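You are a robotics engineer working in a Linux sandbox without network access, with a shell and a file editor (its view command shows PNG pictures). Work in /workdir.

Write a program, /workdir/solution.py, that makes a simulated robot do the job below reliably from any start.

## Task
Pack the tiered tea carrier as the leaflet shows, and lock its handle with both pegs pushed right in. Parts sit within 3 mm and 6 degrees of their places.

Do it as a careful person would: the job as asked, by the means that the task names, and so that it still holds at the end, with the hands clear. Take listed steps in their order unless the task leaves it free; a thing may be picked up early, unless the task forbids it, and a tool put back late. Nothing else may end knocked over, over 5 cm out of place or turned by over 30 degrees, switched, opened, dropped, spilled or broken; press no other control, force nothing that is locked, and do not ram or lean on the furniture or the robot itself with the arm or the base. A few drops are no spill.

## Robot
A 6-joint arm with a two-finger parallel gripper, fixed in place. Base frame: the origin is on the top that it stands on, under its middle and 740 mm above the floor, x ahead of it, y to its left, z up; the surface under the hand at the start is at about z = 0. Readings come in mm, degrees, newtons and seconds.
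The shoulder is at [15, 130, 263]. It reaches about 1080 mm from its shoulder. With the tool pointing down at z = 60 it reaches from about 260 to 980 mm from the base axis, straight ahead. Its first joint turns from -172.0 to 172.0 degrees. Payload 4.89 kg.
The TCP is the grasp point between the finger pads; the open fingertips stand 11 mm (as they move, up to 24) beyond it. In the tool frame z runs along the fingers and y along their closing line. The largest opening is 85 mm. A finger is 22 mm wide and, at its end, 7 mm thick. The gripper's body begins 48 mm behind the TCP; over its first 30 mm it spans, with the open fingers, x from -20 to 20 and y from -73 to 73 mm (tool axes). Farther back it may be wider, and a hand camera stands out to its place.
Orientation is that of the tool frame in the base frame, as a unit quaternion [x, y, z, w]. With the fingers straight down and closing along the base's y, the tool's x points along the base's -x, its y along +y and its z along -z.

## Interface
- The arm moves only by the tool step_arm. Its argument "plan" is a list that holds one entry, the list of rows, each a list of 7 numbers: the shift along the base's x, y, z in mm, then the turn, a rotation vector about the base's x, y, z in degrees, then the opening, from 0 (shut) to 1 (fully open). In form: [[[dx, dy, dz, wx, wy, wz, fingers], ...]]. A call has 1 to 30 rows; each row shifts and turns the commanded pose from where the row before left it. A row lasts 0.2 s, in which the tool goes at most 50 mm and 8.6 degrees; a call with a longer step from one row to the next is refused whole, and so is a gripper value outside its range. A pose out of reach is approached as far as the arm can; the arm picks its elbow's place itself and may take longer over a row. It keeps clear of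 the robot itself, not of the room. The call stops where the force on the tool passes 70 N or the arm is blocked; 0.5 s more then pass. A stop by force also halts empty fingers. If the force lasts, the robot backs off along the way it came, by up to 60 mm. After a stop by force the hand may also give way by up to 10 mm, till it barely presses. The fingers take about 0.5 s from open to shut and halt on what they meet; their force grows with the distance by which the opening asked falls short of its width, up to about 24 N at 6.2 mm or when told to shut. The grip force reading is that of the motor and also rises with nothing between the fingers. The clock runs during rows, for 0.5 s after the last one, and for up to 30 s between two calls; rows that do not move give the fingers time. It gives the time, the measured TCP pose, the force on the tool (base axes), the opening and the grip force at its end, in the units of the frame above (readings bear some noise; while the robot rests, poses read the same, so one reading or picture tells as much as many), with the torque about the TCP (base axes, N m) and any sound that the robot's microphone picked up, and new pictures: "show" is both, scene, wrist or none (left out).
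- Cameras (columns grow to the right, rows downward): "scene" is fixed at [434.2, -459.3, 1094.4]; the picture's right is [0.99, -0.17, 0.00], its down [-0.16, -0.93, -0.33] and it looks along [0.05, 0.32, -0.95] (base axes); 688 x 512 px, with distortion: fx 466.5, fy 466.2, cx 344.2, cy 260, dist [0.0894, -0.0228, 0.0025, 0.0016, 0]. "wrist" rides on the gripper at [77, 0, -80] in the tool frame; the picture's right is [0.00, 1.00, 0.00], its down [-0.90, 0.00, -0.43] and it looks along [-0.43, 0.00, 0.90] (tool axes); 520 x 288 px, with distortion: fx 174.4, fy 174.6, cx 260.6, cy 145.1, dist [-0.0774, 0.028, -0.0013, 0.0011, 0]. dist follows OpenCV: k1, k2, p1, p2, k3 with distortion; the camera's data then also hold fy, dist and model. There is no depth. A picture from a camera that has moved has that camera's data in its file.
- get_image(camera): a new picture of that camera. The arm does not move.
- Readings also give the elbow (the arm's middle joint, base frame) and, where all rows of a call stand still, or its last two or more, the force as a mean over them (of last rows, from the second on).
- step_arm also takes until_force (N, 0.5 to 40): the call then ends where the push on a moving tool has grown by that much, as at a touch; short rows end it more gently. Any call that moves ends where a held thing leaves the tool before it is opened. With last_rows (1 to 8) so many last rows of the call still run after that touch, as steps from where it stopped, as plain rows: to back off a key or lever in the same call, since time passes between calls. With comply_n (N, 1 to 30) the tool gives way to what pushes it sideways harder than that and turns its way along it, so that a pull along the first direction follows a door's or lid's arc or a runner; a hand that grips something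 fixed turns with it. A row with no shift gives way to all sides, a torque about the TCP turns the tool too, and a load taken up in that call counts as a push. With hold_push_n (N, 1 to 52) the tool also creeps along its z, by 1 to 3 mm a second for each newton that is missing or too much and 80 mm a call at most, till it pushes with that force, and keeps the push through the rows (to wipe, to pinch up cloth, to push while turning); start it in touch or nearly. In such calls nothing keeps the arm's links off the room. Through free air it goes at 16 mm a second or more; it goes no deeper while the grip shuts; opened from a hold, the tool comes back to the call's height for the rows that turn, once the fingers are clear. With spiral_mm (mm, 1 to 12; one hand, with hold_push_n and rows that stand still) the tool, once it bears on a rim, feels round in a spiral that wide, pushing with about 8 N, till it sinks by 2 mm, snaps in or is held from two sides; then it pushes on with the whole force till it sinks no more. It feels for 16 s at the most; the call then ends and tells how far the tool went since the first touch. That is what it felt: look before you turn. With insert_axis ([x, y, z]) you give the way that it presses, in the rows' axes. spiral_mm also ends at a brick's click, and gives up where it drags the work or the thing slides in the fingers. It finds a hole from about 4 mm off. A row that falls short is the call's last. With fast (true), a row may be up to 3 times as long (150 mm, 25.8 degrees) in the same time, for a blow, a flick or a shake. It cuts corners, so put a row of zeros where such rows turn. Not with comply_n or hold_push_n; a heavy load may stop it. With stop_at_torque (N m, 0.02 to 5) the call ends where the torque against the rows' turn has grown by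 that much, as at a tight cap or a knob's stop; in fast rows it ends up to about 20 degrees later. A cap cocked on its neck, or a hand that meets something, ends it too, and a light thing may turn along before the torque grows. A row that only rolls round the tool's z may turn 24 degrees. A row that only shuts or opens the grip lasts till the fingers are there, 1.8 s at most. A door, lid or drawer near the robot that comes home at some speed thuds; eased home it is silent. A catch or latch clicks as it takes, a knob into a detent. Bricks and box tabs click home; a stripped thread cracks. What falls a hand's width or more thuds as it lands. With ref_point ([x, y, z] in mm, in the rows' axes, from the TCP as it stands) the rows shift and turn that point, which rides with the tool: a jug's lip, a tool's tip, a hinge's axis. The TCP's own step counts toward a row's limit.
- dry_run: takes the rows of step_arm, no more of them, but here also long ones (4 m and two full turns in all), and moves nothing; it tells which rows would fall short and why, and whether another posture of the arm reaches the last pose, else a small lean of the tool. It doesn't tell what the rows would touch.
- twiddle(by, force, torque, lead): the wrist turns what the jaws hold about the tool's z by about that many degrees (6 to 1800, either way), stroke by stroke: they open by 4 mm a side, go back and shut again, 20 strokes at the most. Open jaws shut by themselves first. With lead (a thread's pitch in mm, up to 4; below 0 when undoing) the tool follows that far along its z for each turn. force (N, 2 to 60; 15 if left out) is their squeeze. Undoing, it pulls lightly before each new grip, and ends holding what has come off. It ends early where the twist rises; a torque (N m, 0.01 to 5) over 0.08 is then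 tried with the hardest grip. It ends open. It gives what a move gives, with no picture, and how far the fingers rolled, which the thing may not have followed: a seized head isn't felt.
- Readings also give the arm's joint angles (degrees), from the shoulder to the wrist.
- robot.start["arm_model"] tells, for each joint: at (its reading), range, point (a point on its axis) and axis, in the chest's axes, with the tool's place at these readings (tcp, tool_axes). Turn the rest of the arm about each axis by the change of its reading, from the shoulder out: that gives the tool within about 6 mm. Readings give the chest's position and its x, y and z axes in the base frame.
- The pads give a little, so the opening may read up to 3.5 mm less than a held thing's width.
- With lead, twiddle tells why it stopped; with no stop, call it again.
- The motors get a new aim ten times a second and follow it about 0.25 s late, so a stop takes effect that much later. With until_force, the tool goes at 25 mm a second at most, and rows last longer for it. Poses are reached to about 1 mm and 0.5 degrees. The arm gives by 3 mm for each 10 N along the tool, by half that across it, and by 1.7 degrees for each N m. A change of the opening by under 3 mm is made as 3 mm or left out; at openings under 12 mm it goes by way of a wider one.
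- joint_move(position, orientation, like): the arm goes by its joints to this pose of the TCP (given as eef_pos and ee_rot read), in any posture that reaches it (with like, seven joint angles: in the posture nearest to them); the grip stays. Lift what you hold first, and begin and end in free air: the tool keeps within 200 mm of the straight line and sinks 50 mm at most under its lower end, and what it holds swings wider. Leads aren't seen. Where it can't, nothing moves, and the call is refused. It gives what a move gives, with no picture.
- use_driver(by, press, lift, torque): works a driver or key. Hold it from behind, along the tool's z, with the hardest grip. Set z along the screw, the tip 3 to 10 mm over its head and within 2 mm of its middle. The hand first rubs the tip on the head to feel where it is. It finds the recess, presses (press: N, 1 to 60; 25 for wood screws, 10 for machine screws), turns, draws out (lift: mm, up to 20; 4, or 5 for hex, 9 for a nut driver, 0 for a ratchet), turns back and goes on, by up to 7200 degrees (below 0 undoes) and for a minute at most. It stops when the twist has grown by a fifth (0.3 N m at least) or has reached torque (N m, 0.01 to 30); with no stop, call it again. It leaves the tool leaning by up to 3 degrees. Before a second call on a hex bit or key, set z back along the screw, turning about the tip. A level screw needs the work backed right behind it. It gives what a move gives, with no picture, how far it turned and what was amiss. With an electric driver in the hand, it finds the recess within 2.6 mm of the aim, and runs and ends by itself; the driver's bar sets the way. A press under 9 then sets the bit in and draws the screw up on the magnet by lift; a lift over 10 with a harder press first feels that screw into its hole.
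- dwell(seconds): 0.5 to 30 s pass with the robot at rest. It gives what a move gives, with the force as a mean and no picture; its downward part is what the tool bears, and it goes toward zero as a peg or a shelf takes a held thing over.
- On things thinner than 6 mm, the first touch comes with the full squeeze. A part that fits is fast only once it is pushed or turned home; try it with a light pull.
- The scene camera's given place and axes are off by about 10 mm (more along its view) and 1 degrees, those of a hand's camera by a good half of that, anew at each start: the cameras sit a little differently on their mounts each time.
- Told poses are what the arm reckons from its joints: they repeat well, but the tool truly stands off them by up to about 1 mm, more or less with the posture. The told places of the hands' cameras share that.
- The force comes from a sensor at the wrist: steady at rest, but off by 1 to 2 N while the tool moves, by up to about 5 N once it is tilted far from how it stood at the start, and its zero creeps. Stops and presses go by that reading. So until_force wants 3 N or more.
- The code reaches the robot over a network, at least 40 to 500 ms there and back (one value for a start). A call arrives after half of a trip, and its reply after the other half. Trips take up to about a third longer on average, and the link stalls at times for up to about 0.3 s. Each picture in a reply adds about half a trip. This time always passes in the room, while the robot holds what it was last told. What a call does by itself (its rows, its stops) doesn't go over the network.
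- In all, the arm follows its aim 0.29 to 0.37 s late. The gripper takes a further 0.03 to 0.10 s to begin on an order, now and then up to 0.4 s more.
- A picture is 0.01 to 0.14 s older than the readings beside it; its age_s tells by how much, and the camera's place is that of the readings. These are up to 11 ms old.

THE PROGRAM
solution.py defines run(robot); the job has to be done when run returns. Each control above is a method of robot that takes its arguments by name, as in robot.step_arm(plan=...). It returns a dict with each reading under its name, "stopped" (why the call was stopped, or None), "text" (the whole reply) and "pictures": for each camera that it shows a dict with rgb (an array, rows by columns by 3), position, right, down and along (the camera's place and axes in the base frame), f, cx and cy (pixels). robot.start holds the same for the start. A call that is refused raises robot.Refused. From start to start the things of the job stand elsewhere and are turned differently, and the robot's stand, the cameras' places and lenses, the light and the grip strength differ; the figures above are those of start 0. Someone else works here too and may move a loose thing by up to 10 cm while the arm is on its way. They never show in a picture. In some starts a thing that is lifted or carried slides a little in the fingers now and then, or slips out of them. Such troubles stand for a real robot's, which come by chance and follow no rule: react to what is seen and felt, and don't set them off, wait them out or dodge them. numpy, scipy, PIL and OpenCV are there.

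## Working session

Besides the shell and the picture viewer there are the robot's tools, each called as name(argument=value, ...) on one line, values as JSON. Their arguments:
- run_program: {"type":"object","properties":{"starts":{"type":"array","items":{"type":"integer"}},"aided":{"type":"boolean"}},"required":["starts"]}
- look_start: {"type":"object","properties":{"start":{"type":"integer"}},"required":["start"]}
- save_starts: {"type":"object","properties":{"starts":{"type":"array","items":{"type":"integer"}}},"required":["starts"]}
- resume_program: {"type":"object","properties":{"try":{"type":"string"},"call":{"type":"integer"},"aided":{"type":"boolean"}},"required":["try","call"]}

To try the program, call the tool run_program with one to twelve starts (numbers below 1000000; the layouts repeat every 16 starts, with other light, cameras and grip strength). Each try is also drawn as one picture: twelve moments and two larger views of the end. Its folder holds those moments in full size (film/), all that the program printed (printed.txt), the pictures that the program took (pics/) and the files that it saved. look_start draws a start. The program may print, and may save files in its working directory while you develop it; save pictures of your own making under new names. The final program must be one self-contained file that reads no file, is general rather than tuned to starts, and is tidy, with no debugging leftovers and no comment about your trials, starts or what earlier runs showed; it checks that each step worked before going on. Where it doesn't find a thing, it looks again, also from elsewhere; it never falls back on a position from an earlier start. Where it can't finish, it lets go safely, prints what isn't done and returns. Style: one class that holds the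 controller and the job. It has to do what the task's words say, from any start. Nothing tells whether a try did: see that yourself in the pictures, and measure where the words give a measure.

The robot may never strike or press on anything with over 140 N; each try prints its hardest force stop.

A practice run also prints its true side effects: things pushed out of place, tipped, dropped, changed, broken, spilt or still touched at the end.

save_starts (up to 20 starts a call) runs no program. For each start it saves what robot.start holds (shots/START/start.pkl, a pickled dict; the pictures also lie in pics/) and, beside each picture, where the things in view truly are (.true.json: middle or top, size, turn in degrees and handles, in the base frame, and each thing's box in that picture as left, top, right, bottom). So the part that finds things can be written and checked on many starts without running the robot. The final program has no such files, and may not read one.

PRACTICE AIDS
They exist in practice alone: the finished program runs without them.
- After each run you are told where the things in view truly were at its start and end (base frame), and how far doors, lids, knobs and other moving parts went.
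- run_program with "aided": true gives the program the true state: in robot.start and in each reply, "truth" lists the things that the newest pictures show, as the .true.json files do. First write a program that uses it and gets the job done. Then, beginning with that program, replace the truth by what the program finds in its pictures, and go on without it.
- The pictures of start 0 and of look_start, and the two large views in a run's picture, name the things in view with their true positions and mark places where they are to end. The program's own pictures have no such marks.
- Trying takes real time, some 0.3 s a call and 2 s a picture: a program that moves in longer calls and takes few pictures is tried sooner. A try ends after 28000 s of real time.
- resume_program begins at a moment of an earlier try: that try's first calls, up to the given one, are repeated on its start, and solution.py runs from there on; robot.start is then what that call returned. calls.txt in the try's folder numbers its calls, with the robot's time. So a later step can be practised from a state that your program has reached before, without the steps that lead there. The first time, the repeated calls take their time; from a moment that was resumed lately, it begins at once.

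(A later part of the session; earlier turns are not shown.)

```bash
cd /workdir && sed -n 1,380p src/e_job.py
```

```text
# ---------------------------------------------------------------- the job

OPEN = 85.0
WHOLE_TABLE = np.array([SHOULDER[0], 0, 0]), 1100
SURE, LIKELY, CONFIRMED, LYING_THERE = 0.55, 0.36, 0.28, 0.55
IN_FINGERS, SLIDING = (1.5, 1.5, 0.01, 0.01, 0.01, 1.5), (0.01, 0.01, 4, 0.01, 0.01, 3)
TRIES = 8
UP = np.array([0, 0, 1.0])


class Trouble(Exception):
    """A step did not go as planned."""


def new_part(kind):
    """lie: how it lies, which is its kind while it is upright; T: its pose, if known; last: where it was last;
    seat: its pose in the frame, once it is packed."""
    return SimpleNamespace(kind=kind, lie=kind, shape=SHAPES[kind], T=None, last=None, fallen=False, seat=None)


def lay(part, lie, T):
    part.lie, part.shape, part.T = lie, SHAPES[lie], T


def is_big(part):
    return SHAPES[part.kind].period == 180


def is_ready(part):
    """Whether a part can go straight to its seat: upright, and if it is small, on the table."""
    return part.lie == part.kind and (is_big(part) or part.T[2, 3] < 2)


def mislay(part, place):
    """Note that a part has fallen somewhere near a place."""
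    lay(part, part.kind, None)
    part.last, part.fallen = place * [1, 1, 0], True


class Packer:
    def __init__(self, robot):
        self.robot = robot
        self.reply = robot.start
        self.opening = OPEN
        self.mount = CAMERA_MOUNT
        self.table = None
        self.leaflet = None
        self.room = []
        self.frame = new_part("frame")
        self.frame.seat = np.eye(4)
        self.parts = [self.frame] + [new_part(kind) for kind, _ in STEPS]
        self.held = None

    # ------------------------------------------------------------ moving

    def tool(self):
        T = pose(*self.reply["eef_pos"])
        T[:3, :3] = Rotation.from_quat(self.reply["ee_rot"]).as_matrix()
        return T

    def rows(self, path):
        path = np.concatenate([self.tool()[None], path])
        turn = Rotation.from_matrix(path[1:, :3, :3] @ np.swapaxes(path[:-1, :3, :3], 1, 2)).as_rotvec(degrees=True)
        return np.c_[np.diff(path[:, :3, 3], axis=0), turn, np.full(len(turn), self.opening / OPEN)].tolist()

    def step(self, path, show="none", **options):
        """Go along tool poses. Tells whether something stopped the arm."""
        rows = self.rows(path)
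        while rows:
            self.reply = self.robot.step_arm(plan=[rows[:30]], show="none" if rows[30:] else show, **options)
            rows = rows[30:]
            if self.held and self.reply["opening"] < GRIPS[self.held.part.lie].width * 0.7 - 2.5:
                self.lose()
            if self.reply["stopped"]:
                return True
        return False

    def lose(self):
        part, self.held = self.held.part, None
        mislay(part, self.tool()[:3, 3])
        raise Trouble(f"the {part.kind} slipped out of the fingers")

    def move(self, path, **options):
        if self.step(path, **options):
            raise Trouble(f"the arm was stopped ({self.reply['stopped']})")
        if np.linalg.norm(self.tool()[:3, 3] - path[-1][:3, 3]) > 6:
            raise Trouble("the arm fell short")

    def straight(self, goal, pace):
        return line(self.tool(), goal, pace)

    def grip(self, opening, show="none"):
        self.opening = opening
        self.step([self.tool()], show)

    def in_reach(self, path):
        every = len(path) // 29 + 1
        return "would fall short" not in self.robot.dry_run(plan=[self.rows(path[::-every][::-1])])

    def obstacles(self, close=None, without=None):
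        """Everything known to stand on the table. The hand may come close to the carrier and to one more part."""
        return self.room + [(part.shape.boxes, part.T, 0.3 if part is close or part.seat is not None else 5)
                            for part in self.parts if part.T is not None and part is not without]

    def outfit(self):
        """The fingers' opening, the obstacles and the load, as the checks of a path take them."""
        if not self.held:
            return self.opening, self.obstacles(), None
        part = self.held.part
        others = self.obstacles(without=part)
        return GRIPS[part.lie].width, others, (part.shape.boxes, self.held.T, others)

    def way_to(self, goals):
        """The number of the first of these tool poses that has a clear way, and that way."""
        for number, goal in enumerate(goals):
            path = route(self.tool(), goal, *self.outfit(), 30 if self.held else 42)
            if path is not None and self.in_reach(path):
                return number, path
        raise Trouble("there is no clear way")

    # ------------------------------------------------------------ looking

    def snap(self, path, **options):
        """A picture from the hand, at rest after a move."""
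        self.move([*path, path[-1]], show="wrist", **options)
        return self.last_view()

    def last_view(self):
        picture, tool = self.reply["pictures"]["wrist"], pose(*self.reply["eef_pos"])
        tool[:3, :3] = (camera_pose(picture) @ inv(CAMERA_MOUNT))[:3, :3]
        view = make_view(picture, tool @ self.mount)
        view.tool = tool
        mask_hand(view, self.reply["opening"], 9 if self.mount is CAMERA_MOUNT else 4)
        view.table = table_tone(view) if self.table is None else self.table
        return view

    def overview(self):
        picture = self.robot.get_image(camera="scene")["pictures"]["scene"]
        view = make_view(picture, camera_pose(picture))
        view.table = table_tone(view)
        return view

    def look_at(self, point, distance, yaw=None, slant=np.eye(4)):
        """A picture of a point from about above it, or at a slant, with the camera towards yaw as far as can be."""
        now = polar(self.tool())[3]
        goals, costs = [], []
        for turn, lean, farther in itertools.product(range(-180, 180, 20), (-12, -27, 3, 18, -42), (0, 60, 130)):
            T = pose(*point) @ slant @ hand_pose(0, 0, 0, (now if yaw is None else yaw) + turn, lean)
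            goals.append(T @ pose(pitch=-13) @ pose(z=-distance - farther) @ pose(pitch=13) @ pose(*-CAMERA_MOUNT[:3, 3]))
            costs.append(abs(turn) / (150 if yaw is None else 30) + ((lean + 12) / 20) ** 2 + farther / 50)
        self.opening = OPEN
        costs = costs + 3 * crowding(clearances(np.array(goals), *self.outfit()) - 8)
        for boxes, place, _ in self.obstacles():
            costs += 3 * blocked((inv(place) @ goals @ CAMERA_MOUNT)[:, :3, 3], carry(inv(place), point[None])[0], boxes, 0)
        return self.snap(self.way_to(cheapest(goals, costs, 8))[1])

    def look_round(self, point, distance, slant, sides):
        """Slanting pictures of a point from those of some sides that the hand can get to."""
        views = []
        for side in polar(self.tool())[3] + np.array(sides):
            self.attempt(lambda: views.append(self.look_at(point, distance, None, pose(yaw=side, pitch=slant) @ pose(yaw=-side))))
        return views

    def survey(self):
        """Pictures of the whole table from high up, all round the middle of the scene camera's view."""
        camera = camera_pose(self.robot.start["pictures"]["scene"])
        middle = polar(camera @ pose(z=-camera[2, 3] / camera[2, 2]))[0]
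        views = []
        for aside, radius, height, turn in ((-35, 480, 380, 180), (0, 500, 380, 180), (35, 460, 380, 180),
                                            (45, 400, 340, 90), (5, 400, 340, 45), (-40, 400, 340, 20)):
            goals = from_polar([(bearing, radius + farther, height, bearing + turn, -10, 0)
                                for bearing in middle + aside * np.array([1, 0.7, 0.4, 0]) for farther in (0, 60, 120)])
            views.append(self.snap(self.way_to(goals[clearances(goals, OPEN, []).min(1) > 5])[1]))
        return views

    def learn_mount(self, views, known):
        """Calibrate the hand's camera on big parts; known: their kinds and rough poses."""
        fits = []
        for kind, T in known:
            shape, matches = SHAPES[kind], []
            for view in (view for view in views if shown(shape, T, view) > 0.6):
                starts = [T] + [nearest_turn(180, near, T) for near in search(shape, view, T[:3, 3], 24, 1)]
                fit = max((fit_edges(shape, start, [view]) for start in starts), key=lambda fit: fit.share)
                matches += fit.matches if fit.share > 0.55 else []
            if len(matches) > 1:
                fits.append(SimpleNamespace(shape=shape, T=T, matches=matches))
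        self.mount = calibrate(fits, views, self.mount)

    def is_free(self, kind, T):
        """Whether a part could stand there, with all else that is known."""
        others = [(boxes, place, 0) for boxes, place, _ in self.obstacles()] + [(PLATE, np.eye(4), 0)]
        boxes = SHAPES[kind].boxes
        return body_gaps(T[None], boxes if kind == "frame" else hull(boxes), others).min() > -6

    def rate(self, part, T, views):
        """Judge a guess at where a part stands, minding what its neighbours hide."""
        return judge(part.kind, T, views, [(other.shape.boxes, other.T) for other in self.parts
                                           if other is not part and other.T is not None and gap(other.T, T) < 260])

    def seek(self, parts, views, centre, radius):
        """Look for parts that are alike and stand on the table."""
        kind, fits = parts[0].kind, []
        for view in [*views, None]:
            for T in search(SHAPES[kind], view, centre, radius, 4) if view else ():
                if self.is_free(kind, T) and all(gap(T, fit.T) > 8 for fit in fits if fit.quality > LIKELY):
                    fits.append(self.rate(parts[0], T, views))
            for fit in sorted(fits, key=lambda fit: -fit.quality):
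                if fit.quality > (SURE if view else LIKELY) and self.is_free(kind, fit.T):
                    parts.pop().T = fit.T
                    if not parts:
                        return

    def seek_all(self, views):
        for kind in KINDS:
            if missing := [part for part in self.parts if part.kind == kind and part.T is None]:
                self.seek(missing, views, *WHOLE_TABLE)

    def mind_leaflet(self, views, centre, radius):
        """Look for the leaflet, so as to keep clear of it and of the wall behind it. Tells whether it was seen."""
        leaflet = find_leaflet(views, centre, radius)
        if leaflet is not None:
            self.leaflet, self.room = leaflet, [(LEAFLET[0], leaflet @ LEAFLET[1], 14), (BEHIND_LEAFLET, leaflet, 14)]
        return leaflet is not None

    def take_stock(self):
        """Find the leaflet and every part, and calibrate the hand's camera on the way."""
        views = self.survey()
        self.table = np.median([view.table for view in views], axis=0)
        for view in views:
            view.table = self.table
        rough = [(kind, best_guess(kind, views, *WHOLE_TABLE)) for kind in ("frame", "caddy tier", "lid", "handle")]
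        self.learn_mount(views, [(kind, T) for kind, T in rough if T is not None])
        if not self.mind_leaflet([self.overview()], WHOLE_TABLE[0], 1300):
            self.mind_leaflet(views, WHOLE_TABLE[0], 1300)
        self.seek_all(views)
        if self.room:
            self.attempt(lambda: views.append(self.look_at((self.leaflet @ pose(y=-130))[:3, 3], 380)))
            self.mind_leaflet(views, self.leaflet[:3, 3], 80)
        if self.frame.T is None:
            self.hunt(self.frame)
        bearing = polar(self.frame.T)[0]
        views += [self.look_at(self.frame.T[:3, 3] + 40 * UP, 260, bearing + turn) for turn in (30, 120, 210, 300)]
        self.learn_mount(views, [(part.kind, part.T) for part in self.parts if part.T is not None and is_big(part)])
        for part in self.parts:
            if part.T is not None:
                part.T = judge(part.kind, part.T, views).T
        self.seek_all(views)

    def known_lumps(self, without):
        """The lumps of all that is known but one part, in the base frame, the small things first."""
        others = sorted((part for part in self.parts if part is not without and part.T is not None), key=lambda part: part.shape.size)
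        return [carry(part.T, part.shape.lumps) for part in others] + ([carry(self.leaflet, LEAFLET_TILES)] if self.room else [])

    def examine(self, part, spot, views):
        """Look closely at a spot from three sides. Tells whether the part lies there, and if so notes how."""
        before, part.T = part.T, level_pose(part.shape, spot, 0)
        views = views + self.look_round(spot, 110 + 1.2 * part.shape.size, 35, (0, 120, 240))
        part.T, fit = before, find_lie(part.kind, views, self.known_lumps(part), spot)
        if fit is None or fit.rating < LYING_THERE:
            return False
        shape = SHAPES[fit.lie]
        leans = is_big(part) and tilt_of(fit.T) > 2
        lay(part, fit.lie, fit.T if leans else level_pose(shape, carry(fit.T, shape.middle[None])[0], yaw_of(fit.T)))
        return True

    def look_for(self, part, place):
        """Look for a part round a place. One that has fallen may lie in any way, also on another part."""
        views = [self.look_at(place, 330)]
        self.seek([part], views, place, 320)
        if part.T is None or (part.fallen and not is_big(part)):
            views += self.look_round(place, 330, 20, (90, -90))
            masks = [make_mask(part.kind, view, self.known_lumps(part)) for view in views]
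            any(self.examine(part, spot, views[:1]) for spot in locate(part.shape, masks, place, 300, 3))

    def hunt(self, part):
        """Look for a part where it was last, then where the scene camera hints at it, then all over the table."""
        def places():
            if part.last is not None:
                yield part.last
            for T in search(SHAPES[part.kind], self.overview(), *WHOLE_TABLE, 6):
                if self.is_free(part.kind, T):
                    yield T[:3, 3]
            middle = polar(self.tool() if self.frame.T is None else self.frame.T)[0]
            for radius, aside in ((800, 0), (800, -25), (800, 25), (450, 60), (450, 0), (450, -60), (800, -50)):
                yield from_polar((middle + aside, radius, 0, 0, 0, 0))[0, :3, 3]

        for place in places():
            self.attempt(partial(self.look_for, part, place))
            if part.T is not None:
                return
        raise Trouble(f"the {part.kind} can't be found")

    def track(self, part, views):
        """Measure a loose part anew; it may have been moved. Tells whether it still lies about as it did."""
        before = part.T
        if not is_ready(part):
            middle = carry(before, part.shape.middle[None])[0]
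            if overlap(part.shape, before, [close_up(make_mask(part.kind, views[-1], self.known_lumps(part)), middle, 2 * part.shape.size)]) < 0.45:
                mislay(part, middle)
            return part.T is not None
        fits = [self.rate(part, before, views)]
        if fits[0].quality < SURE:
            fits += [self.rate(part, T, views) for T in search(part.shape, views[-1], before[:3, 3], 18, 2)]
        fit = max(fits, key=lambda fit: fit.quality)
        if fit.quality > CONFIRMED:
            part.T = nearest_turn(part.shape.period, fit.T, before)
        else:
            part.T, part.last = None, before[:3, 3] * [1, 1, 0]
            self.seek([part], views[-1:], part.last, 130)
        return part.T is not None and gap(part.T, before) < 12 and abs(wrap(yaw_of(part.T) - yaw_of(before))) < 12

    def packed(self):
        return [part for part in self.parts if part.seat is not None]

    def carrier(self):
        """The frame and all that is packed in it, as one shape."""
        return joined([(part.shape, part.seat) for part in self.packed()])

    def set_frame(self, T):
        for part in self.packed():
            part.T = T @ part.seat

    def track_carrier(self, view, screens=()):
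        """Measure the carrier anew; it may have been nudged or moved. Tells whether the picture confirms a pose."""
        carrier, before = self.carrier(), self.frame.T
        fit = fit_edges(carrier, before, [view], (1, 1, 0.3, 0.05, 0.05, 0.5), screens=screens)
        if fit.share < 0.6 and fit.count > 40:
            top = [part for part in self.packed() if part.kind in ("frame", "caddy tier", "cup tier", "lid")][-1]
            starts = [before @ pose(*shift) for shift in lattice((-16, -8, 0, 8, 16), (-4, 4), [0])]
            starts += [nearest_turn(180, T, top.T) @ inv(top.seat) for T in search(top.shape, view, top.T[:3, 3], 130, 3)]
            other = max((fit_edges(carrier, T, [view], screens=screens) for T in starts), key=lambda fit: fit.share * (fit.count > 40))
            if other.share > fit.share + 0.12:
                fit = other
        if fit.share > 0.45:
            self.set_frame(fit.T)
        return fit.share > 0.45 and fit.count > 40

    def track_held(self, view):
        """Measure how a big held part has slid down or turned in the fingers. A small one is only felt."""
        held, screens = self.held, [(self.carrier().boxes, self.frame.T)]
        if held.seen is None:
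            return
        before = view.tool @ held.seen
        fits = [fit_edges(held.part.shape, before @ pose(z=-slide, yaw=turn), [view], SLIDING, 2.5, screens)
                for slide in (0, 3, 6) for turn in ((0, -4, 4, -8, 8) if held.part.kind == "lid" else (0,))]
        fit = max(fits, key=lambda fit: fit.share + 0.1 * (fit is fits[0]))
        if fit.share > 0.45:
            slip = inv(before) @ fit.T
            held.T, held.seen = held.T @ slip, held.seen @ slip

    # ------------------------------------------------------------ taking a part

    def way_out(self, grasp, part, in_hand):
        """The shifts that lift a grasped part clear, drawing it out from under anything that overhangs it."""
        grips, others = GRIPS[part.lie], self.obstacles(without=part)
        load = part.shape.boxes, in_hand, others
        for distance in (0, 25, 50, 80):
            ways = [np.array([(0, 0, 0), (0, 0, 7), (x, y, 7), (x, y, 45)]) for x, y, _ in ring(distance, 16 if distance else 1)]
            costs = []
            for way in ways:
                shifts = [shift for a, b in zip(way, way[1:]) for shift in np.linspace(a, b, 4)] + [way[-1] + 40 * UP]
                gaps = clearances(np.array([shifted(grasp, shift) for shift in shifts]), grips.width, others, load)
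                costs.append(crowding((gaps - np.minimum(gaps[0] - 1, 0)).min(0)[None])[0])
            for way in cheapest(ways, costs, 1):
                return way[1:] if distance else way[-1:]
        return None

    def way_in(self, grasp, part):
        """The pose from which the open hand looks at a part and goes straight for it."""
        for hover in (grasp @ pose(z=-85), shifted(grasp @ pose(z=-40), 45 * UP), shifted(grasp, 80 * UP), grasp @ pose(z=-55)):
            if clearances(line(grasp, hover, 10, True), GRIPS[part.lie].wide, self.obstacles(part)).min() > 0:
                return hover
        return None

    def put_costs(self, part, puts):
        """How well the hand fits at these tool poses, and on the way down to them, with the fingers eased."""
        opening, others = GRIPS[part.lie].width + 9, self.obstacles(without=part)
        return crowding(np.min([clearances(shifted(puts, lift * UP), opening, others) for lift in (0, 25, 60, 110)], axis=0)) if len(puts) else []
```

```bash
cd /workdir && sed -n 381,700p src/e_job.py; cat dev/tail.py dev/hook_drop.py
```

```text
    def choose_grasp(self, part, targets):
        """The best way to hold a part that suits both its place and one of the targets, or None."""
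        grips, sides = GRIPS[part.lie], part.T @ turns(part.shape.period)
        takes = sides[:, None] @ grips.poses
        puts = self.put_costs(part, (targets[:, None] @ grips.poses).reshape(-1, 4, 4)).reshape(len(targets), -1)
        costs = crowding(clearances(takes.reshape(-1, 4, 4), grips.wide, self.obstacles(part))).reshape(len(sides), -1)
        costs += puts.min(0) + grips.costs + 0.15 * (1 - takes[..., :3, 0] @ self.tool()[:3, 0])
        for side, i in cheapest(list(np.ndindex(costs.shape)), costs.ravel(), 20):
            grasp = takes[side, i]
            hover = self.way_in(grasp, part)
            shifts = None if hover is None else self.way_out(grasp, part, inv(grips.poses[i]))
            path = None if shifts is None else route(self.tool(), hover, grips.wide, self.obstacles(), None, 42)
            if path is not None and self.in_reach(np.r_[path, [grasp], [shifted(grasp, shift) for shift in shifts]]):
                part.T = sides[side]
                return SimpleNamespace(part=part, path=path, hold=grips.poses[i], back=inv(grasp) @ hover, shifts=shifts)
        return None

    def pick(self, plan):
        """Take a part up as planned. Tells whether it was there to be taken."""
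        part, self.opening = plan.part, GRIPS[plan.part.lie].wide
        views = [self.snap(plan.path)]
        if not self.track(part, views):
            return False
        near = twist(untwist(plan.back) * 42 / np.linalg.norm(plan.back[:3, 3]))
        views.append(self.snap(self.straight(part.T @ plan.hold @ near, 20)))
        if not self.track(part, views):
            self.move(self.straight(views[0].tool, 20))
            return False
        self.move(self.straight(part.T @ plan.hold, 5), until_force=8)
        self.close_on(part, inv(plan.hold))
        self.move(through([self.tool()] + [shifted(self.tool(), shift) for shift in plan.shifts], 12))
        return True

    def close_on(self, part, in_hand):
        """Shut the fingers, and check by their opening, and for a big part by a picture, that they hold it as meant."""
        big, seen = is_big(part), None
        self.grip(0, "wrist" if big else "none")
        if abs(self.reply["opening"] - GRIPS[part.lie].width) > 4:
            raise Trouble(f"the fingers didn't close on the {part.kind}")
        if big:
            view = self.last_view()
            fit = fit_edges(part.shape, view.tool @ in_hand, [view], IN_FINGERS, 2.5)
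            if fit.share < 0.3:
                raise Trouble(f"the {part.kind} isn't held as meant")
            seen = inv(view.tool) @ fit.T
            in_hand = in_hand @ twist(untwist(inv(in_hand) @ seen) / 2)
        self.held = SimpleNamespace(part=part, origin=part.T, T=in_hand, seen=seen)

    def fetch(self, kind, seat):
        """Get a part into the hand in a way that suits its seat."""
        targets = self.target(kind, seat) @ turns(SHAPES[kind].period)
        for _ in range(TRIES):
            loose = [part for part in self.parts if part.kind == kind and part.seat is None]
            for part in loose:
                if part.T is None:
                    self.hunt(part)
            loose.sort(key=lambda part: gap(part.T, targets[0]))
            plan = next(filter(None, (self.choose_grasp(part, targets) for part in loose if is_ready(part))), None)
            if plan is None:
                self.shift(loose[0])
            elif self.pick(plan):
                return
        raise Trouble(f"the {kind} can't be taken up")

    # ------------------------------------------------------------ putting a part down

    def aim(self, target, shift=(0, 0, 0)):
        """The tool pose that holds the part shifted from a target, along the target's axes."""
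        return target @ pose(*shift) @ inv(self.held.T)

    def offset(self, target):
        """Where the held part is, as seen from a target."""
        return (inv(target) @ self.tool() @ self.held.T)[:3, 3]

    def lower(self, target):
        """Lower the held part gently until it rests. Gives its height above the target."""
        if not self.step(line(self.tool(), self.aim(target, -7 * UP), 1.2, True), until_force=5):
            raise Trouble(f"the {self.held.part.kind} finds nothing to rest on")
        return self.offset(target)[2]

    def let_go(self):
        part = self.held.part
        part.T, self.held = self.tool() @ self.held.T, None
        self.grip(GRIPS[part.lie].width + 9)

    def withdraw(self, height=75):
        """Rise straight up, open the hand and take a picture."""
        self.move(self.straight(shifted(self.tool(), height * UP), 20))
        self.opening = OPEN
        return self.snap(np.repeat([self.tool()], 2, axis=0))

    def free_spots(self, part):
        """Poses at an easy reach where a fresh picture shows bare table and nothing is known to stand."""
        bearing, size = polar(self.frame.T)[0], np.abs(part.shape.boxes[:, :4]).max() + 45
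        spots = from_polar([(bearing + aside, radius, 0, 0, 0, 0) for aside in range(-70, 71, 7) for radius in range(420, 741, 40)]) @ DOWN
        spots = spots[body_gaps(spots, np.array([[-size, size, -size, size, 0, 50]]), self.obstacles(without=part)).min(1) > 0]
        view, patch = self.overview(), np.vstack([ring(size + 30, 12), ring(size / 2, 6)])
        bare = colour_map(view, "table")[pixels(view, project(view, carry(spots, patch))[0])].min(1) > 0.5
        return np.array(cheapest(spots, np.where(bare, [gap(spot, self.frame.T) for spot in spots], np.inf), 3)).reshape(-1, 4, 4)

    def set_down(self, spots):
        """Stand the held part on one of these places on the table."""
        part = self.held.part
        targets = (spots[:, None] @ turns(30)).reshape(-1, 4, 4)
        targets = cheapest(targets, self.put_costs(part, targets @ inv(self.held.T)), 8)
        number, path = self.way_to([self.aim(target, 45 * UP) for target in targets])
        self.move(path)
        if not self.step(self.straight(self.aim(targets[number], 12 * UP), 5), until_force=6):
            self.lower(targets[number])
        self.let_go()
        part.T = pose(*part.T[:2, 3], 0, yaw_of(part.T))
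        self.move(self.straight(self.tool() @ pose(z=-25), 10))
        self.withdraw()
        if part.fallen:
            mislay(part, part.T[:3, 3])

    def shift(self, part):
        """Move a part to a free spot where it can be held in any way, tipping it back if it has fallen over."""
        spots = self.free_spots(part)
        ways = [(LIES[part.lie][0], tip_over(part.lie))] if part.lie in LIES else []
        for lie, tip in ways + [(part.lie, np.eye(4))] if len(spots) else ():
            if plan := self.choose_grasp(part, (spots[:, None] @ turns(30)).reshape(-1, 4, 4) @ inv(tip)):
                if self.pick(plan):
                    self.held.T = self.held.T @ tip
                    lay(part, lie, part.T @ tip)
                    self.set_down(spots)
                return
        raise Trouble(f"there is no way to hold the {part.kind}")

    # ------------------------------------------------------------ packing

    def target(self, kind, seat):
        """Where a part belongs; it follows the tier that it stands in or on."""
        tiers = [part.seat for part in self.packed() if "tier" in part.kind]
        if not tiers or kind in ("handle", "peg"):
            return self.frame.T @ seat
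        return self.frame.T @ pose(*tiers[-1][:2, 3], 0, wrap(yaw_of(tiers[-1]), 180)) @ seat

    def line_up(self, path, **options):
        """Move, then measure the held part and the carrier. Tells whether the carrier was made out."""
        view = self.snap(path, **options)
        self.track_held(view)
        return self.track_carrier(view, [(self.held.part.shape.boxes, view.tool @ self.held.T)])

    def bring(self, seat, shift):
        """Carry the held part to a shift from its seat. Gives the seat, turned as suits the hand."""
        part = self.held.part
        seats = seat @ turns(part.shape.period)
        seats = cheapest(seats, self.put_costs(part, self.target(part.kind, seats) @ inv(self.held.T)), 6)
        if not seats:
            self.set_down(self.free_spots(part))
            raise Trouble(f"the {part.kind} had to be held in another way")
        hovers = [self.aim(self.target(part.kind, seat), shift) for seat in seats]
        number, path = self.way_to(hovers)
        before = self.frame.T
        if not self.line_up(path):
            peeks = [hovers[number] @ pose(0, aside, -20) for aside in (110, -110)]
            peeks.sort(key=lambda peek: -gap(peek @ self.held.T, hovers[number]))
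            if not any(self.line_up(self.way_to([peek])[1]) for peek in peeks if clearances(peek[None], *self.outfit()).min() > 0):
                raise Trouble("the carrier can't be made out")
        if gap(before, self.frame.T) > 8 or abs(wrap(yaw_of(before) - yaw_of(self.frame.T))) > 5:
            raise Trouble("the carrier has been moved")
        return seats[number]

    def measure_seat(self, part, seat, view):
        """How far a part that was let go in the carrier lies from its seat, and how well that is seen."""
        self.track_carrier(view, [(part.shape.boxes, part.T)])
        target, screens = self.target(part.kind, seat), [(self.carrier().boxes, self.frame.T)]
        fit = max((fit_edges(part.shape, T, [view], (3, 3, 1.5, 2, 2, 3), screens=screens) for T in (target, part.T)), key=lambda fit: fit.share)
        part.T = fit.T
        return inv(target) @ fit.T, fit.share

    def put(self, seat):
        """Lower the held part into its seat, let go, and check that it sits there."""
        part, kind = self.held.part, self.held.part.kind
        big = is_big(part)
        over, ready = (184 - seat[2, 3]) * UP, (32 if kind == "handle" else 9 if big else 14) * UP
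        seat = self.bring(seat, over)
        self.move(self.straight(self.aim(self.target(kind, seat), over), 25))
        for aside in ((0, 0, 0), *ring(1.3, 6)[[0, 3, 2, 5, 4, 1]]):
            self.line_up(self.straight(self.aim(self.target(kind, seat), ready + 2 * UP), 5), until_force=6)
            target = self.target(kind, seat) @ pose(*aside)
            self.move(self.straight(self.aim(target, ready), 3))
            if self.lower(target) < (2.8 if big else 12):
                break
        else:
            raise Trouble(f"the {kind} doesn't go down into its place")
        self.let_go()
        off, share = self.measure_seat(part, seat, self.withdraw())
        if share < 0.4 or np.linalg.norm(off[:2, 3]) > 2.5 or off[2, 3] > 2.2 or tilt_of(off) > (2 if "tier" in kind or kind == "lid" else 5):
            if not big:
                mislay(part, part.T[:3, 3])
            raise Trouble(f"the {kind} doesn't sit right")
        part.seat = inv(self.frame.T) @ self.target(kind, seat) @ (pose(*off[:2, 3], 0, yaw_of(off)) if "tier" in kind else np.eye(4))
        self.set_frame(self.frame.T)

    def start_peg(self, seat):
        """Feel the handle's height with the held peg's head, then feed the peg into its hole and let go."""
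        self.bring(seat @ PEG_REST, 30 * UP)
        self.line_up(self.straight(self.aim(self.frame.T @ seat @ PEG_REST, 13 * UP), 5), until_force=6)
        home = self.frame.T @ seat
        self.held.T = self.held.T @ pose(z=-self.lower(home @ PEG_REST))
        around = [self.aim(home @ PEG_REST, shift) for shift in ((0, 0, 4), (-22, 0, 4))] + [self.aim(home, (-31, 0, 2))]
        self.move(through([self.tool()] + around, 6))
        for aside, rise in ((0, 0), (0, -0.8), (0, 0.8), (1.2, 0), (-1.2, 0)):
            start, end = (self.aim(home @ pose(x, aside, rise) @ PEG_SLANT) for x in (-28, -14))
            self.move(self.straight(start, 2))
            self.step(line(self.tool(), end, 1.5, True), until_force=5)
            if self.offset(home)[0] > -19:
                return self.let_go()
        self.move(self.straight(self.aim(home, (-32, 0, 1)), 5))
        raise Trouble("the peg doesn't go into its hole")

    def peg_gap(self, part, seat, view):
        """How far a peg in its hole is from home, or None if it isn't seen there."""
        self.track_carrier(view, [(part.shape.boxes, part.T)])
        screens = [(self.carrier().boxes, self.frame.T)]
        fit = max((fit_edges(part.shape, self.frame.T @ seat @ pose(-out), [view], (3, 1, 0.3, 1, 1, 2), screens=screens)
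                   for out in range(0, 25, 3)), key=lambda fit: fit.share)
        if fit.share < 0.45:
            return None
        part.T = fit.T
        return -(inv(self.frame.T @ seat) @ fit.T)[0, 3]

    def push_peg(self, part, seat):
        """Push a peg that is in its hole right in with the shut fingertips, and check it."""
        for beyond in (1.5, 2.5, 4, None):
            out = self.peg_gap(part, seat, self.withdraw(50))
            if out is None:
                out = self.peg_gap(part, seat, self.look_at(part.T[:3, 3], 190, yaw_of(part.T) + 90))
            if out is None:
                mislay(part, part.T[:3, 3])
                raise Trouble("the peg isn't in its hole")
            if out < 1 and beyond != 1.5:
                part.seat = seat
                return self.set_frame(self.frame.T)
            if beyond is None:
                raise Trouble("the peg doesn't go right in")
            home, self.opening = self.frame.T @ seat, 0
            costs = crowding(np.min([clearances(home @ pose(x) @ PEG_PUSHES, 0, self.obstacles(without=part)) for x in (0, -out - 6)], axis=0))
            pushes = cheapest(PEG_PUSHES, costs + 0.2 * np.arange(len(costs)) - PEG_PUSHES[:, :3, 0] @ (inv(home) @ self.tool())[:3, 0], 4)
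            number, path = self.way_to([home @ pose(-out - 6, 0, 30) @ push for push in pushes])
            self.move(path)
            self.move(self.straight(home @ pose(-out - 6) @ pushes[number], 5), until_force=6)
            self.step(line(self.tool(), home @ pose(beyond) @ pushes[number], 1.5, True), until_force=4 + 2 * beyond)
            self.move(self.straight(home @ pose(-8) @ pushes[number], 5))

    def do_step(self, kind, seat):
        """Bring one part of a kind to its seat, going on from wherever an earlier attempt has left it."""
        if self.held and self.held.part.lie != kind:
            self.put_back()
        if not self.held:
            for part in self.parts:
                if part.lie == kind == "peg" and part.T is not None and np.linalg.norm((part.T - self.frame.T @ seat)[:3, 3]) < 25:
                    return self.push_peg(part, seat)
            self.fetch(kind, seat)
        part = self.held.part
        if kind == "peg":
            self.start_peg(seat)
            self.push_peg(part, seat)
        else:
            self.put(seat)

    # ------------------------------------------------------------ the whole job

    def get_clear(self):
        """Raise the hand. It keeps hold of what it carries, and eases off anything else."""
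        if not self.held and self.opening == 0:
            self.grip(min(self.reply["opening"] + 12, OPEN))
        for height in (120, 60, 30):
            goal = shifted(self.tool(), height * UP)
            if self.tool()[2, 3] < 260 and self.in_reach(goal[None]):
                self.step(self.straight(goal, 15))
                return

    def put_back(self):
        """Stand what the hand holds on the table, best where it came from."""
        if self.held:
            origin = self.held.origin
            self.set_down(origin[None] if origin[2, 3] < 2 else self.free_spots(self.held.part))

    def attempt(self, *actions):
        """Run actions in turn. Gives the trouble that ended them, if any."""
        try:
            for action in actions:
                action()
        except (Trouble, self.robot.Refused) as trouble:
            return trouble
        return None

    def insist(self, action):
        """Try an action a few times, now and then with a fresh grip. Gives the last trouble if all tries fail."""
        trouble = self.attempt(action)
        for again in range(1, TRIES):
            if trouble:
                trouble = self.attempt(self.get_clear, *([] if again % 2 else [self.put_back]), action)
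        return trouble

    def pack(self):
        trouble = self.insist(self.take_stock)
        for kind, seat in STEPS:
            trouble = trouble or self.insist(partial(self.do_step, kind, seat))
        if trouble:
            self.insist(self.put_back)
            left = ", ".join(kind for kind, _ in STEPS[len(self.packed()) - 1:])
            print(f"Not done, because {trouble}. Still to be packed: {left}.")
        self.attempt(self.get_clear)


def run(robot):
    Packer(robot).pack()


# ======== dev instrumentation
import pickle, time, traceback
_NAME={'carrier frame':'frame','caddy tier':'caddy tier','cup tier':'cup tier','carrier lid':'lid','carrier handle':'handle','green tea caddy':'green caddy','yellow tea caddy':'yellow caddy','tasting cup':'cup','locking peg':'peg','tea carrier leaflet':'leaflet'}
_log=open('log.txt','w'); _snaps=[]; _calls=[0]
def L(*a): print(f'[{_calls[0]}]',*a,file=_log,flush=True)
def _f(v,n=1): return '('+' '.join(f'{x:.{n}f}' for x in v)+')'
def _d(T): u=untwist(T); return _f(u[:3])+_f(np.degrees(u[3:]))
def _wrap(name,after):
    f=getattr(Packer,name)
    def g(self,*a,**k):
        pre=dict(held=self.held and self.held.T.copy(),frame=self.frame.T,T=getattr(a[0],'T',None) if a and isinstance(a[0],SimpleNamespace) else None,t=time.process_time())
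        r=f(self,*a,**k); after(self,r,pre,*a,**k); return r
    setattr(Packer,name,g)
class _R:
    def __init__(s,r): s.r=r; s.start=r.start; s.Refused=r.Refused
    def __getattr__(s,n):
        def g(**k):
            r=getattr(s.r,n)(**k); _calls[0]+=1
            if n=='dry_run' and 'would fall short' in r: L('  dry:',r['text'][:200].replace('\n',' '))
            elif n!='dry_run' and n!='get_image':
                extra=[x for x in r if x not in ('stopped','text','time_s','eef_pos','ee_rot','wrist_force','torque','opening','grasp_force','joint angles','elbow','pictures','truth','chest position','chest axes') and not x.startswith('joints allow') and 'mean' not in x]
                extra=[x for x in extra if not x.startswith('stopped in')]
                if (r['stopped'] and 'as was asked' not in r['stopped']) or extra: L('  stop:',str(r['stopped'])[:70],[(x,r[x]) for x in extra],_f(r['wrist_force']),r['opening'])
            return r
        return g
def _snap(self,v,pre,*a,**k):
    _snaps.append(dict(call=_calls[0],reply=dict(self.reply),mount=self.mount,table=v.table,held=self.held and (self.held.part.lie,self.held.T.copy(),np.eye(4),self.held.seen),room=self.room,leaflet=self.leaflet,parts=[(p.lie,p.T,p.seat) for p in self.parts]))
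_wrap('last_view',_snap)
_wrap('learn_mount',lambda s,r,pre,*a: L('mount',_d(inv(CAMERA_MOUNT)@s.mount),len(a[1])))
_wrap('take_stock',lambda s,r,pre: L('stock',[(p.kind,p.T is not None and _f([*p.T[:2,3],yaw_of(p.T)],0)) for p in s.parts],'cpu',round(time.process_time()-pre['t'])))
_wrap('track',lambda s,r,pre,p,v: L(' track',p.lie,r,p.T is not None and _f([*(p.T-pre['T'])[:2,3],wrap(yaw_of(p.T)-yaw_of(pre['T']))]),p.T is not None and is_ready(p) and round(judge(p.lie,p.T,v).quality,2)))
def _th(s,r,pre,v):
    z=(inv(pre['held'])@s.held.T)[2,3]
    y=yaw_of(inv(pre['held'])@s.held.T)
    if abs(z)>1.4 or abs(y)>0.7: L(' slid',round(z,1),round(y,1))
_wrap('track_held',_th)
def _co(s,r,pre,p,H):
    if s.held.seen is None: return L(' closed',s.reply['opening'])
    v=_snaps.pop() and s.last_view(); f=fit_edges(p.shape,v.tool@s.held.seen,[v],(.01,)*6); L(' closed',s.reply['opening'],_f([*(inv(H)@s.held.seen)[:2,3],yaw_of(inv(H)@s.held.seen)]),f'{f.share:.2f}/{f.count:.0f}')
_wrap('close_on',_co)
_wrap('offset',lambda s,r,pre,t: L(' at',_f(r),'F',_f(s.reply['wrist_force']),'stop' if s.reply['stopped'] else ''))
def _tc(s,r,pre,v,screens=()):
    f=fit_edges(s.carrier(),s.frame.T,[v],(.01,)*6,screens=screens); L(' carrier',_d(inv(pre['frame'])@s.frame.T),r,f'{f.share:.2f}/{f.count:.0f}')
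_wrap('track_carrier',_tc)
_wrap('measure_seat',lambda s,r,pre,p,*a: L(' SEAT',p.kind,_d(r[0]),f'{r[1]:.2f}'))
_wrap('peg_gap',lambda s,r,pre,p,*a: L(' PEG',r if r is None else round(r,1)))
_wrap('set_down',lambda s,r,pre,*a: L(' SET DOWN'))
_wrap('attempt',lambda s,r,pre,*a: r and L('TROUBLE',str(r)[:110]))
_wrap('choose_grasp',lambda s,r,pre,p,t: L('GRASP',p.lie,r and (_f(polar(p.T@r.hold),0),len(r.shifts)),'cpu',round(time.process_time()-pre['t'],1),'t',s.reply['time_s']))
_wrap('hunt',lambda s,r,pre,p: L('hunted',p.lie,_f([*p.T[:3,3],yaw_of(p.T),tilt_of(p.T)],0)))
_fl=find_lie
def find_lie(kind,views,known,place):
    f=_fl(kind,views,known,place); tr=[t for t in _snaps[-1]['reply'].get('truth',[]) if _NAME.get(t['name'])==kind]
    t=min(tr,key=lambda t:np.linalg.norm(t['centre']-place),default=None); _snaps[-1]['examine']=(kind,len(views),place,t)
    if f is None: L(' EXAM',kind,len(views),'none',_f(place,0),t and (t['centre'],t['tilt'])); return f
    O=f.T@own_frame(f.lie)
    L(' EXAM',f.lie,len(views),f'r{f.rating:.2f}',f'tilt {tilt_of(O):.0f} z {f.T[2,3]:.0f}',t and f"| true tilt {t['tilt']} z {t['centre'][2]:.0f} err "+_f(carry(O,SHAPES[kind].middle[None])[0]-t['centre'],0)); return f
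_wrap('mind_leaflet',lambda s,r,pre,*a: L('leaflet',r and _f([*s.leaflet[:2,3],yaw_of(s.leaflet)],0)))
import os
if os.path.exists('/workdir/dev/hook.py'): exec(open('/workdir/dev/hook.py').read())
_run=run
def run(robot):
    _t=time.time()
    try: _run(_R(robot))
    except Exception: L(traceback.format_exc()[-700:]); print(traceback.format_exc().splitlines()[-1][:100])
    L('real',round(time.time()-_t),'cpu',round(time.process_time()))
    pickle.dump(_snaps,open('snaps.pkl','wb'))
_rng=np.random.default_rng(); _dropped=set(); _big=_rng.choice(['caddy tier','cup tier','lid','handle'])
_bring=Packer.bring
def _drop_bring(self,seat,shift):
    part=self.held.part; n=len(self.packed())
    if n in _dropped or (is_big(part) and part.kind!=_big): return _bring(self,seat,shift)
    _dropped.add(n)
    seats=seat@turns(part.shape.period); seats=cheapest(seats,self.put_costs(part,self.target(part.kind,seats)@inv(self.held.T)),6)
    _,path=self.way_to([self.aim(self.target(part.kind,s),shift) for s in seats])
    rows=self.rows(path); cut=int(len(rows)*_rng.uniform(0.35,0.85))
    if cut>22: self.move(path[:cut-15]); path=path[cut-15:]; rows=self.rows(path); cut=15
    rows=rows[:cut+2]
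    for r in rows[cut:]: r[6]=1.0
    self.opening=OPEN; self.reply=self.robot.step_arm(plan=[rows],show='none'); L('DROPPED',part.kind,_f(path[cut][:3,3],0)); self.lose()
Packer.bring=_drop_bring
```

```bash
cd /workdir; echo ------; cat dev/sv.py; cat dev/t20.py; echo; grep -v thud runs/017_start7/log.txt | cut -c1-200 | head -50
```

```text
------
from vt import *
import glob
def load(run):
    return pickle.load(open(glob.glob(f'/workdir/runs/{run}*/snaps.pkl')[0],'rb'))
def vw(s):
    v=wrist(s['reply'],inv(CAMERA_MOUNT)@s['mount'],4); v.table=s['table']; return v
def items(s,v):
    out=[(k,T) for k,T,seat in s['parts'] if T is not None and not (s['held'] and seat is None and k==s['held'][0])]
    return out+([(s['held'][0],v.tool@s['held'][1])] if s['held'] else [])
def sheet(ims,cols,out='/workdir/v/a.png'):
    while len(ims)%cols: ims.append(np.zeros_like(ims[0]))
    cv2.imwrite(out,np.vstack([np.hstack(ims[i:i+cols]) for i in range(0,len(ims),cols)]))
if __name__=='__main__':
    S=load(sys.argv[1]); mode=sys.argv[2]; ims=[]
    for c in map(int,sys.argv[3:]):
        s=min(S,key=lambda s:abs(s['call']-c)); v=vw(s)
        if 'z' in mode: im=draw(v,items(s,v) if 'o' in mode else [],4)[70*4:220*4,185*4:335*4]; im=cv2.resize(im,(440,440),interpolation=cv2.INTER_AREA)
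        else: im=draw(v,items(s,v) if 'o' in mode else [],1.3)
        cv2.putText(im,str(s['call']),(4,16),0,0.55,(0,255,255),1); ims.append(im)
    sheet(ims,4 if 'z' in mode else 2)
from sv import *
exec(open('/workdir/src/e_job.py').read())
def packer(s):
    p=Packer(SimpleNamespace(start=s['reply'])); p.room=s['room']
    for q,(k,T,seat) in zip(p.parts,s['parts']): lay(q,k,T); q.seat=seat
    return p
if __name__=='__main__':
  for run,calls,xy in (('014_start3',(248,249,250,261,263,266,270),(719,424)),('014_start6',(235,237,247,249,251),(609,380))):
    S=load(run)
    for s in [s for s in S if s['call'] in calls]:
        p=packer(s); q=[q for q in p.parts if q.kind=='peg' and q.seat is None][0]; q.T=None; q.fallen=True; v=vw(s); t0=time.time()
        c=np.array([*xy,0.]) if s['call']>251 or run[-1]=='6' else np.array([813,223,0.])
        p.seek([q],[v],c,320); 
        best={l:max([round(p.rate(q,l,T,[v]).quality,2) for T in search(SHAPES[l],v,c,18,2)] or [0]) for l in lies(q)}
        print(run[4:],s['call'],q.T is not None and (q.lie,q.T[:3,3].round().tolist(),round(yaw_of(q.T))),[float(x) for x in best.values()],round(time.time()-t0,1))

[12] mount (0.7 8.1 0.8)(-0.6 -0.1 0.1) 4
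[13] leaflet (552 -748 -84)
[15] leaflet (576 -716 -84)
[23] mount (0.3 7.1 0.9)(-0.7 -0.1 0.1) 5
[23] stock [('frame', '(453 -368 19)'), ('caddy tier', '(465 -167 98)'), ('green caddy', '(1 -381 -20)'), ('yellow caddy', '(325 -174 -20)'), ('cup tier', '(212 -228 93)'), ('cup', '(295 -956 -20)'), 
[24] GRASP caddy tier ('(-19 484 44 -82 -0 -0)', 1) cpu 0.2 t 87.9
[25]  track caddy tier True (0.3 0.2 -0.0) 0.57
[26]  track caddy tier True (0.0 -0.3 -0.1) 0.57
[28]  closed 5.9 (0.2 -0.4 0.1) 0.64/57
[32]  carrier (0.3 -0.2 0.0)(0.0 0.0 -0.0) False 0.62/5
[34]  carrier (0.0 0.0 0.0)(0.0 0.0 0.0) False 0.00/0
[34] TROUBLE the carrier can't be made out
[38]  carrier (0.2 -0.1 0.0)(0.0 0.0 -0.0) False 0.57/4
[40]  carrier (0.0 -0.0 0.0)(0.0 0.0 0.0) False 0.00/0
[40] TROUBLE the carrier can't be made out
[46]  at (-0.3 0.5 0.3) F (-1.4 0.4 1.6) stop
[50]  SET DOWN
[51] GRASP caddy tier ('(-16 415 44 8 0 0)', 1) cpu 0.3 t 156.5
[52]  track caddy tier True (-0.6 0.0 -0.1) 0.66
[53]  track caddy tier True (0.1 -0.1 0.0) 0.72
[55]  closed 5.9 (-0.0 0.5 -0.1) 0.64/56
[58]  carrier (-0.1 -0.1 -0.0)(0.0 -0.0 0.0) False 0.57/4
[60]  carrier (0.0 0.0 0.0)(0.0 0.0 -0.0) False 0.00/0
[60] TROUBLE the carrier can't be made out
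[64]  carrier (-0.1 0.0 -0.0)(-0.0 -0.0 0.0) False 0.62/5
[66]  carrier (0.0 0.0 0.0)(0.0 0.0 -0.0) False 0.00/0
[66] TROUBLE the carrier can't be made out
[73]  at (0.4 0.3 1.2) F (-0.1 0.1 1.1) stop
[77]  SET DOWN
[78] GRASP caddy tier ('(-19 484 44 -83 0 0)', 1) cpu 0.3 t 213.0
[79]  track caddy tier True (-0.9 -0.4 -0.1) 0.5
[80]  track caddy tier True (0.0 -0.1 0.0) 0.55
[82]  closed 5.9 (-0.3 -0.5 0.1) 0.63/56
[86]  carrier (0.2 0.0 0.0)(-0.0 0.0 0.0) False 0.62/5
[88]  carrier (0.0 0.0 -0.0)(0.0 -0.0 -0.0) False 0.00/0
[88] TROUBLE the carrier can't be made out
[92]  carrier (0.0 0.0 -0.0)(-0.0 0.0 0.0) False 0.57/4
[94]  carrier (-0.0 -0.0 -0.0)(0.0 0.0 -0.0) False 0.00/0
[94] TROUBLE the carrier can't be made out
[101]  at (-0.1 -0.4 0.3) F (-0.1 0.7 0.4) stop
[105]  SET DOWN
[106] GRASP caddy tier ('(-22 489 44 -113 0 0)', 1) cpu 0.2 t 274.7
[107]  track caddy tier True (0.2 0.1 -0.2) 0.75
[108]  track caddy tier True (0.0 0.2 -0.0) 0.74
[110]  closed 5.9 (-0.5 -0.6 0.4) 0.79/57
[114]  carrier (0.0 -0.0 0.0)(0.0 0.0 0.0) False 0.57/4
[116]  carrier (-0.0 -0.0 0.0)(-0.0 -0.0 0.0) False 0.00/0
[116] TROUBLE the carrier can't be made out
[120]  carrier (-0.2 -0.1 -0.0)(0.0 -0.0 -0.0) False 0.62/5
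[122]  carrier (0.0 0.0 0.0)(0.0 -0.0 -0.0) False 0.00/0
```

```bash
cd /workdir/dev && export OMP_NUM_THREADS=1 OPENBLAS_NUM_THREADS=1 && python3 sv.py 017_start7 o 32 34 58 60 && grep -v thud ../runs/014_start7/log.txt | cut -c1-160 | head -14
```

```text
[12] mount (0.7 8.0 0.8)(-0.6 -0.1 0.1) 4
[21] mount (0.4 7.3 0.9)(-0.7 -0.1 0.1) 5
[21] stock [('frame', '(453 -369 19)'), ('caddy tier', '(465 -167 98)'), ('green caddy', '(1 -381 -20)'), ('yellow caddy', '(325 -174 -20)'), ('cup tier', '(212
[22] GRASP caddy tier ('(-19 484 44 -82 -0 -0)', 1) cpu 0.3 t 71.4
[23]  track caddy tier True (0.2 0.0 -0.2) 0.54
[24]  track caddy tier True (0.0 -0.1 0.1) 0.58
[26]  closed 5.9 (-0.2 -0.4 -0.1) 0.61/56
[30]  slid 1.0
[30]  carrier (0.2 -0.2 0.0)(0.0 0.0 -0.0) False 0.57/4
[32]  carrier (0.1 0.3 0.0)(0.0 0.0 0.1) True 0.89/76
[35]  carrier (0.0 -0.2 0.0)(0.0 -0.0 -0.1) False 0.93/34
[37]  at (0.2 -0.8 0.7) F (-0.2 -0.4 0.3) stop
[40]  carrier (-0.2 -0.5 0.0)(0.0 -0.0 -0.0) True 0.94/88
[40]  SEAT caddy tier (-0.3 -0.5 0.4)(-0.3 0.2 0.1) 0.90
```

View /workdir/v/a.png

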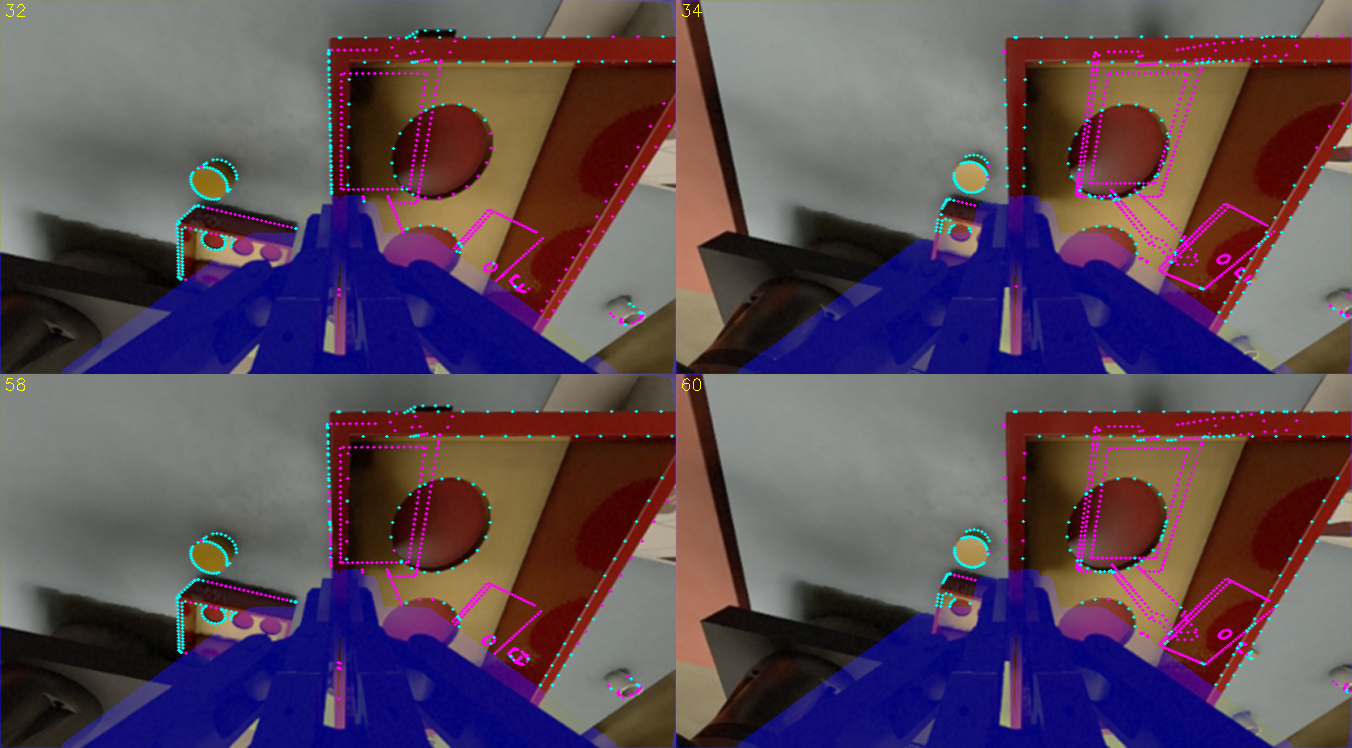

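```bash
cd /workdir && grep -v thud runs/017_start6/log.txt | grep -E "EXAM|DROP|TROUBLE|hunted|GRASP|SET|closed|stop:" | cut -c1-150 | tail -42
```

```text
[718] GRASP peg on end ('(-81 307 193 87 -48 0)', 1) cpu 0.6 t 1856.7
[731]  EXAM peg upside down 4 r0.74 tilt 180 z 210 | true tilt 0 z 161 err (-360 -486 59)
[731] hunted peg upside down (96 -217 210 -127 0)
[732] GRASP peg upside down None cpu 0.5 t 1895.1
[733] GRASP peg upside down ('(-80 218 238 -127 -8 0)', 1) cpu 0.5 t 1895.1
[751]  EXAM peg 4 r0.73 tilt 0 z 152 | true tilt 0 z 161 err (-409 -555 1)
[751] hunted peg (58 -288 152 109 0)
[753] GRASP peg ('(-90 302 181 109 -32 0)', 1) cpu 0.7 t 1947.8
[768]  EXAM peg upside down 4 r0.71 tilt 179 z 135 | true tilt 0 z 161 err (-371 -522 -16)
[768] hunted peg upside down (79 -245 135 -173 0)
[770] GRASP peg upside down ('(-81 245 162 7 48 -0)', 1) cpu 0.7 t 1994.0
[784]  EXAM peg 4 r0.72 tilt 0 z 146 | true tilt 0 z 161 err (-391 -556 -5)
[784] hunted peg (81 -286 146 138 0)
[786] GRASP peg ('(-85 294 174 138 -16 0)', 1) cpu 0.6 t 2037.3
[795] TROUBLE there is no clear way
[797]  EXAM peg on end 3 r0.69 tilt 101 z 141 | true tilt 0 z 161 err (-418 -528 1)
[797] hunted peg on end (45 -249 141 -162 0)
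[798] GRASP peg on end None cpu 0.4 t 2070.3
[799] GRASP peg on end ('(-93 249 167 -162 0 0)', 1) cpu 0.6 t 2070.3
[801] TROUBLE the peg can't be taken up
[809] TROUBLE there is no clear way
[815]  EXAM peg on its right side 3 r0.53 tilt 90 z 56 | true tilt 0 z 161 err (-535 -543 -97)
[822]  EXAM peg upside down 4 r0.73 tilt 180 z 221 | true tilt 0 z 161 err (-461 -524 70)
[822] hunted peg upside down (15 -245 221 2 0)
[823] GRASP peg upside down None cpu 0.4 t 2139.2
[824] GRASP peg upside down ('(-99 248 250 2 24 0)', 1) cpu 1.3 t 2139.2
[829] TROUBLE the fingers didn't close on the peg
[833] GRASP peg upside down None cpu 0.4 t 2167.3
[834] GRASP peg upside down ('(-100 249 249 2 8 0)', 1) cpu 0.4 t 2167.3
[838] TROUBLE the fingers didn't close on the peg
[842] GRASP peg upside down None cpu 0.4 t 2182.6
[843] GRASP peg upside down ('(-100 249 249 2 8 0)', 1) cpu 0.4 t 2182.6
[847] TROUBLE the fingers didn't close on the peg
[851] GRASP peg upside down None cpu 0.4 t 2197.2
[852] GRASP peg upside down ('(-100 249 249 2 8 0)', 1) cpu 0.4 t 2197.2
[856] TROUBLE the fingers didn't close on the peg
[860] GRASP peg upside down None cpu 0.4 t 2212.4
[861] GRASP peg upside down ('(-100 249 249 2 8 0)', 1) cpu 0.4 t 2212.4
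[865] TROUBLE the fingers didn't close on the peg
[869] GRASP peg upside down None cpu 0.4 t 2227.1
[870] GRASP peg upside down ('(-100 249 249 2 8 0)', 1) cpu 0.4 t 2227.1
[874] TROUBLE the fingers didn't close on the peg
```

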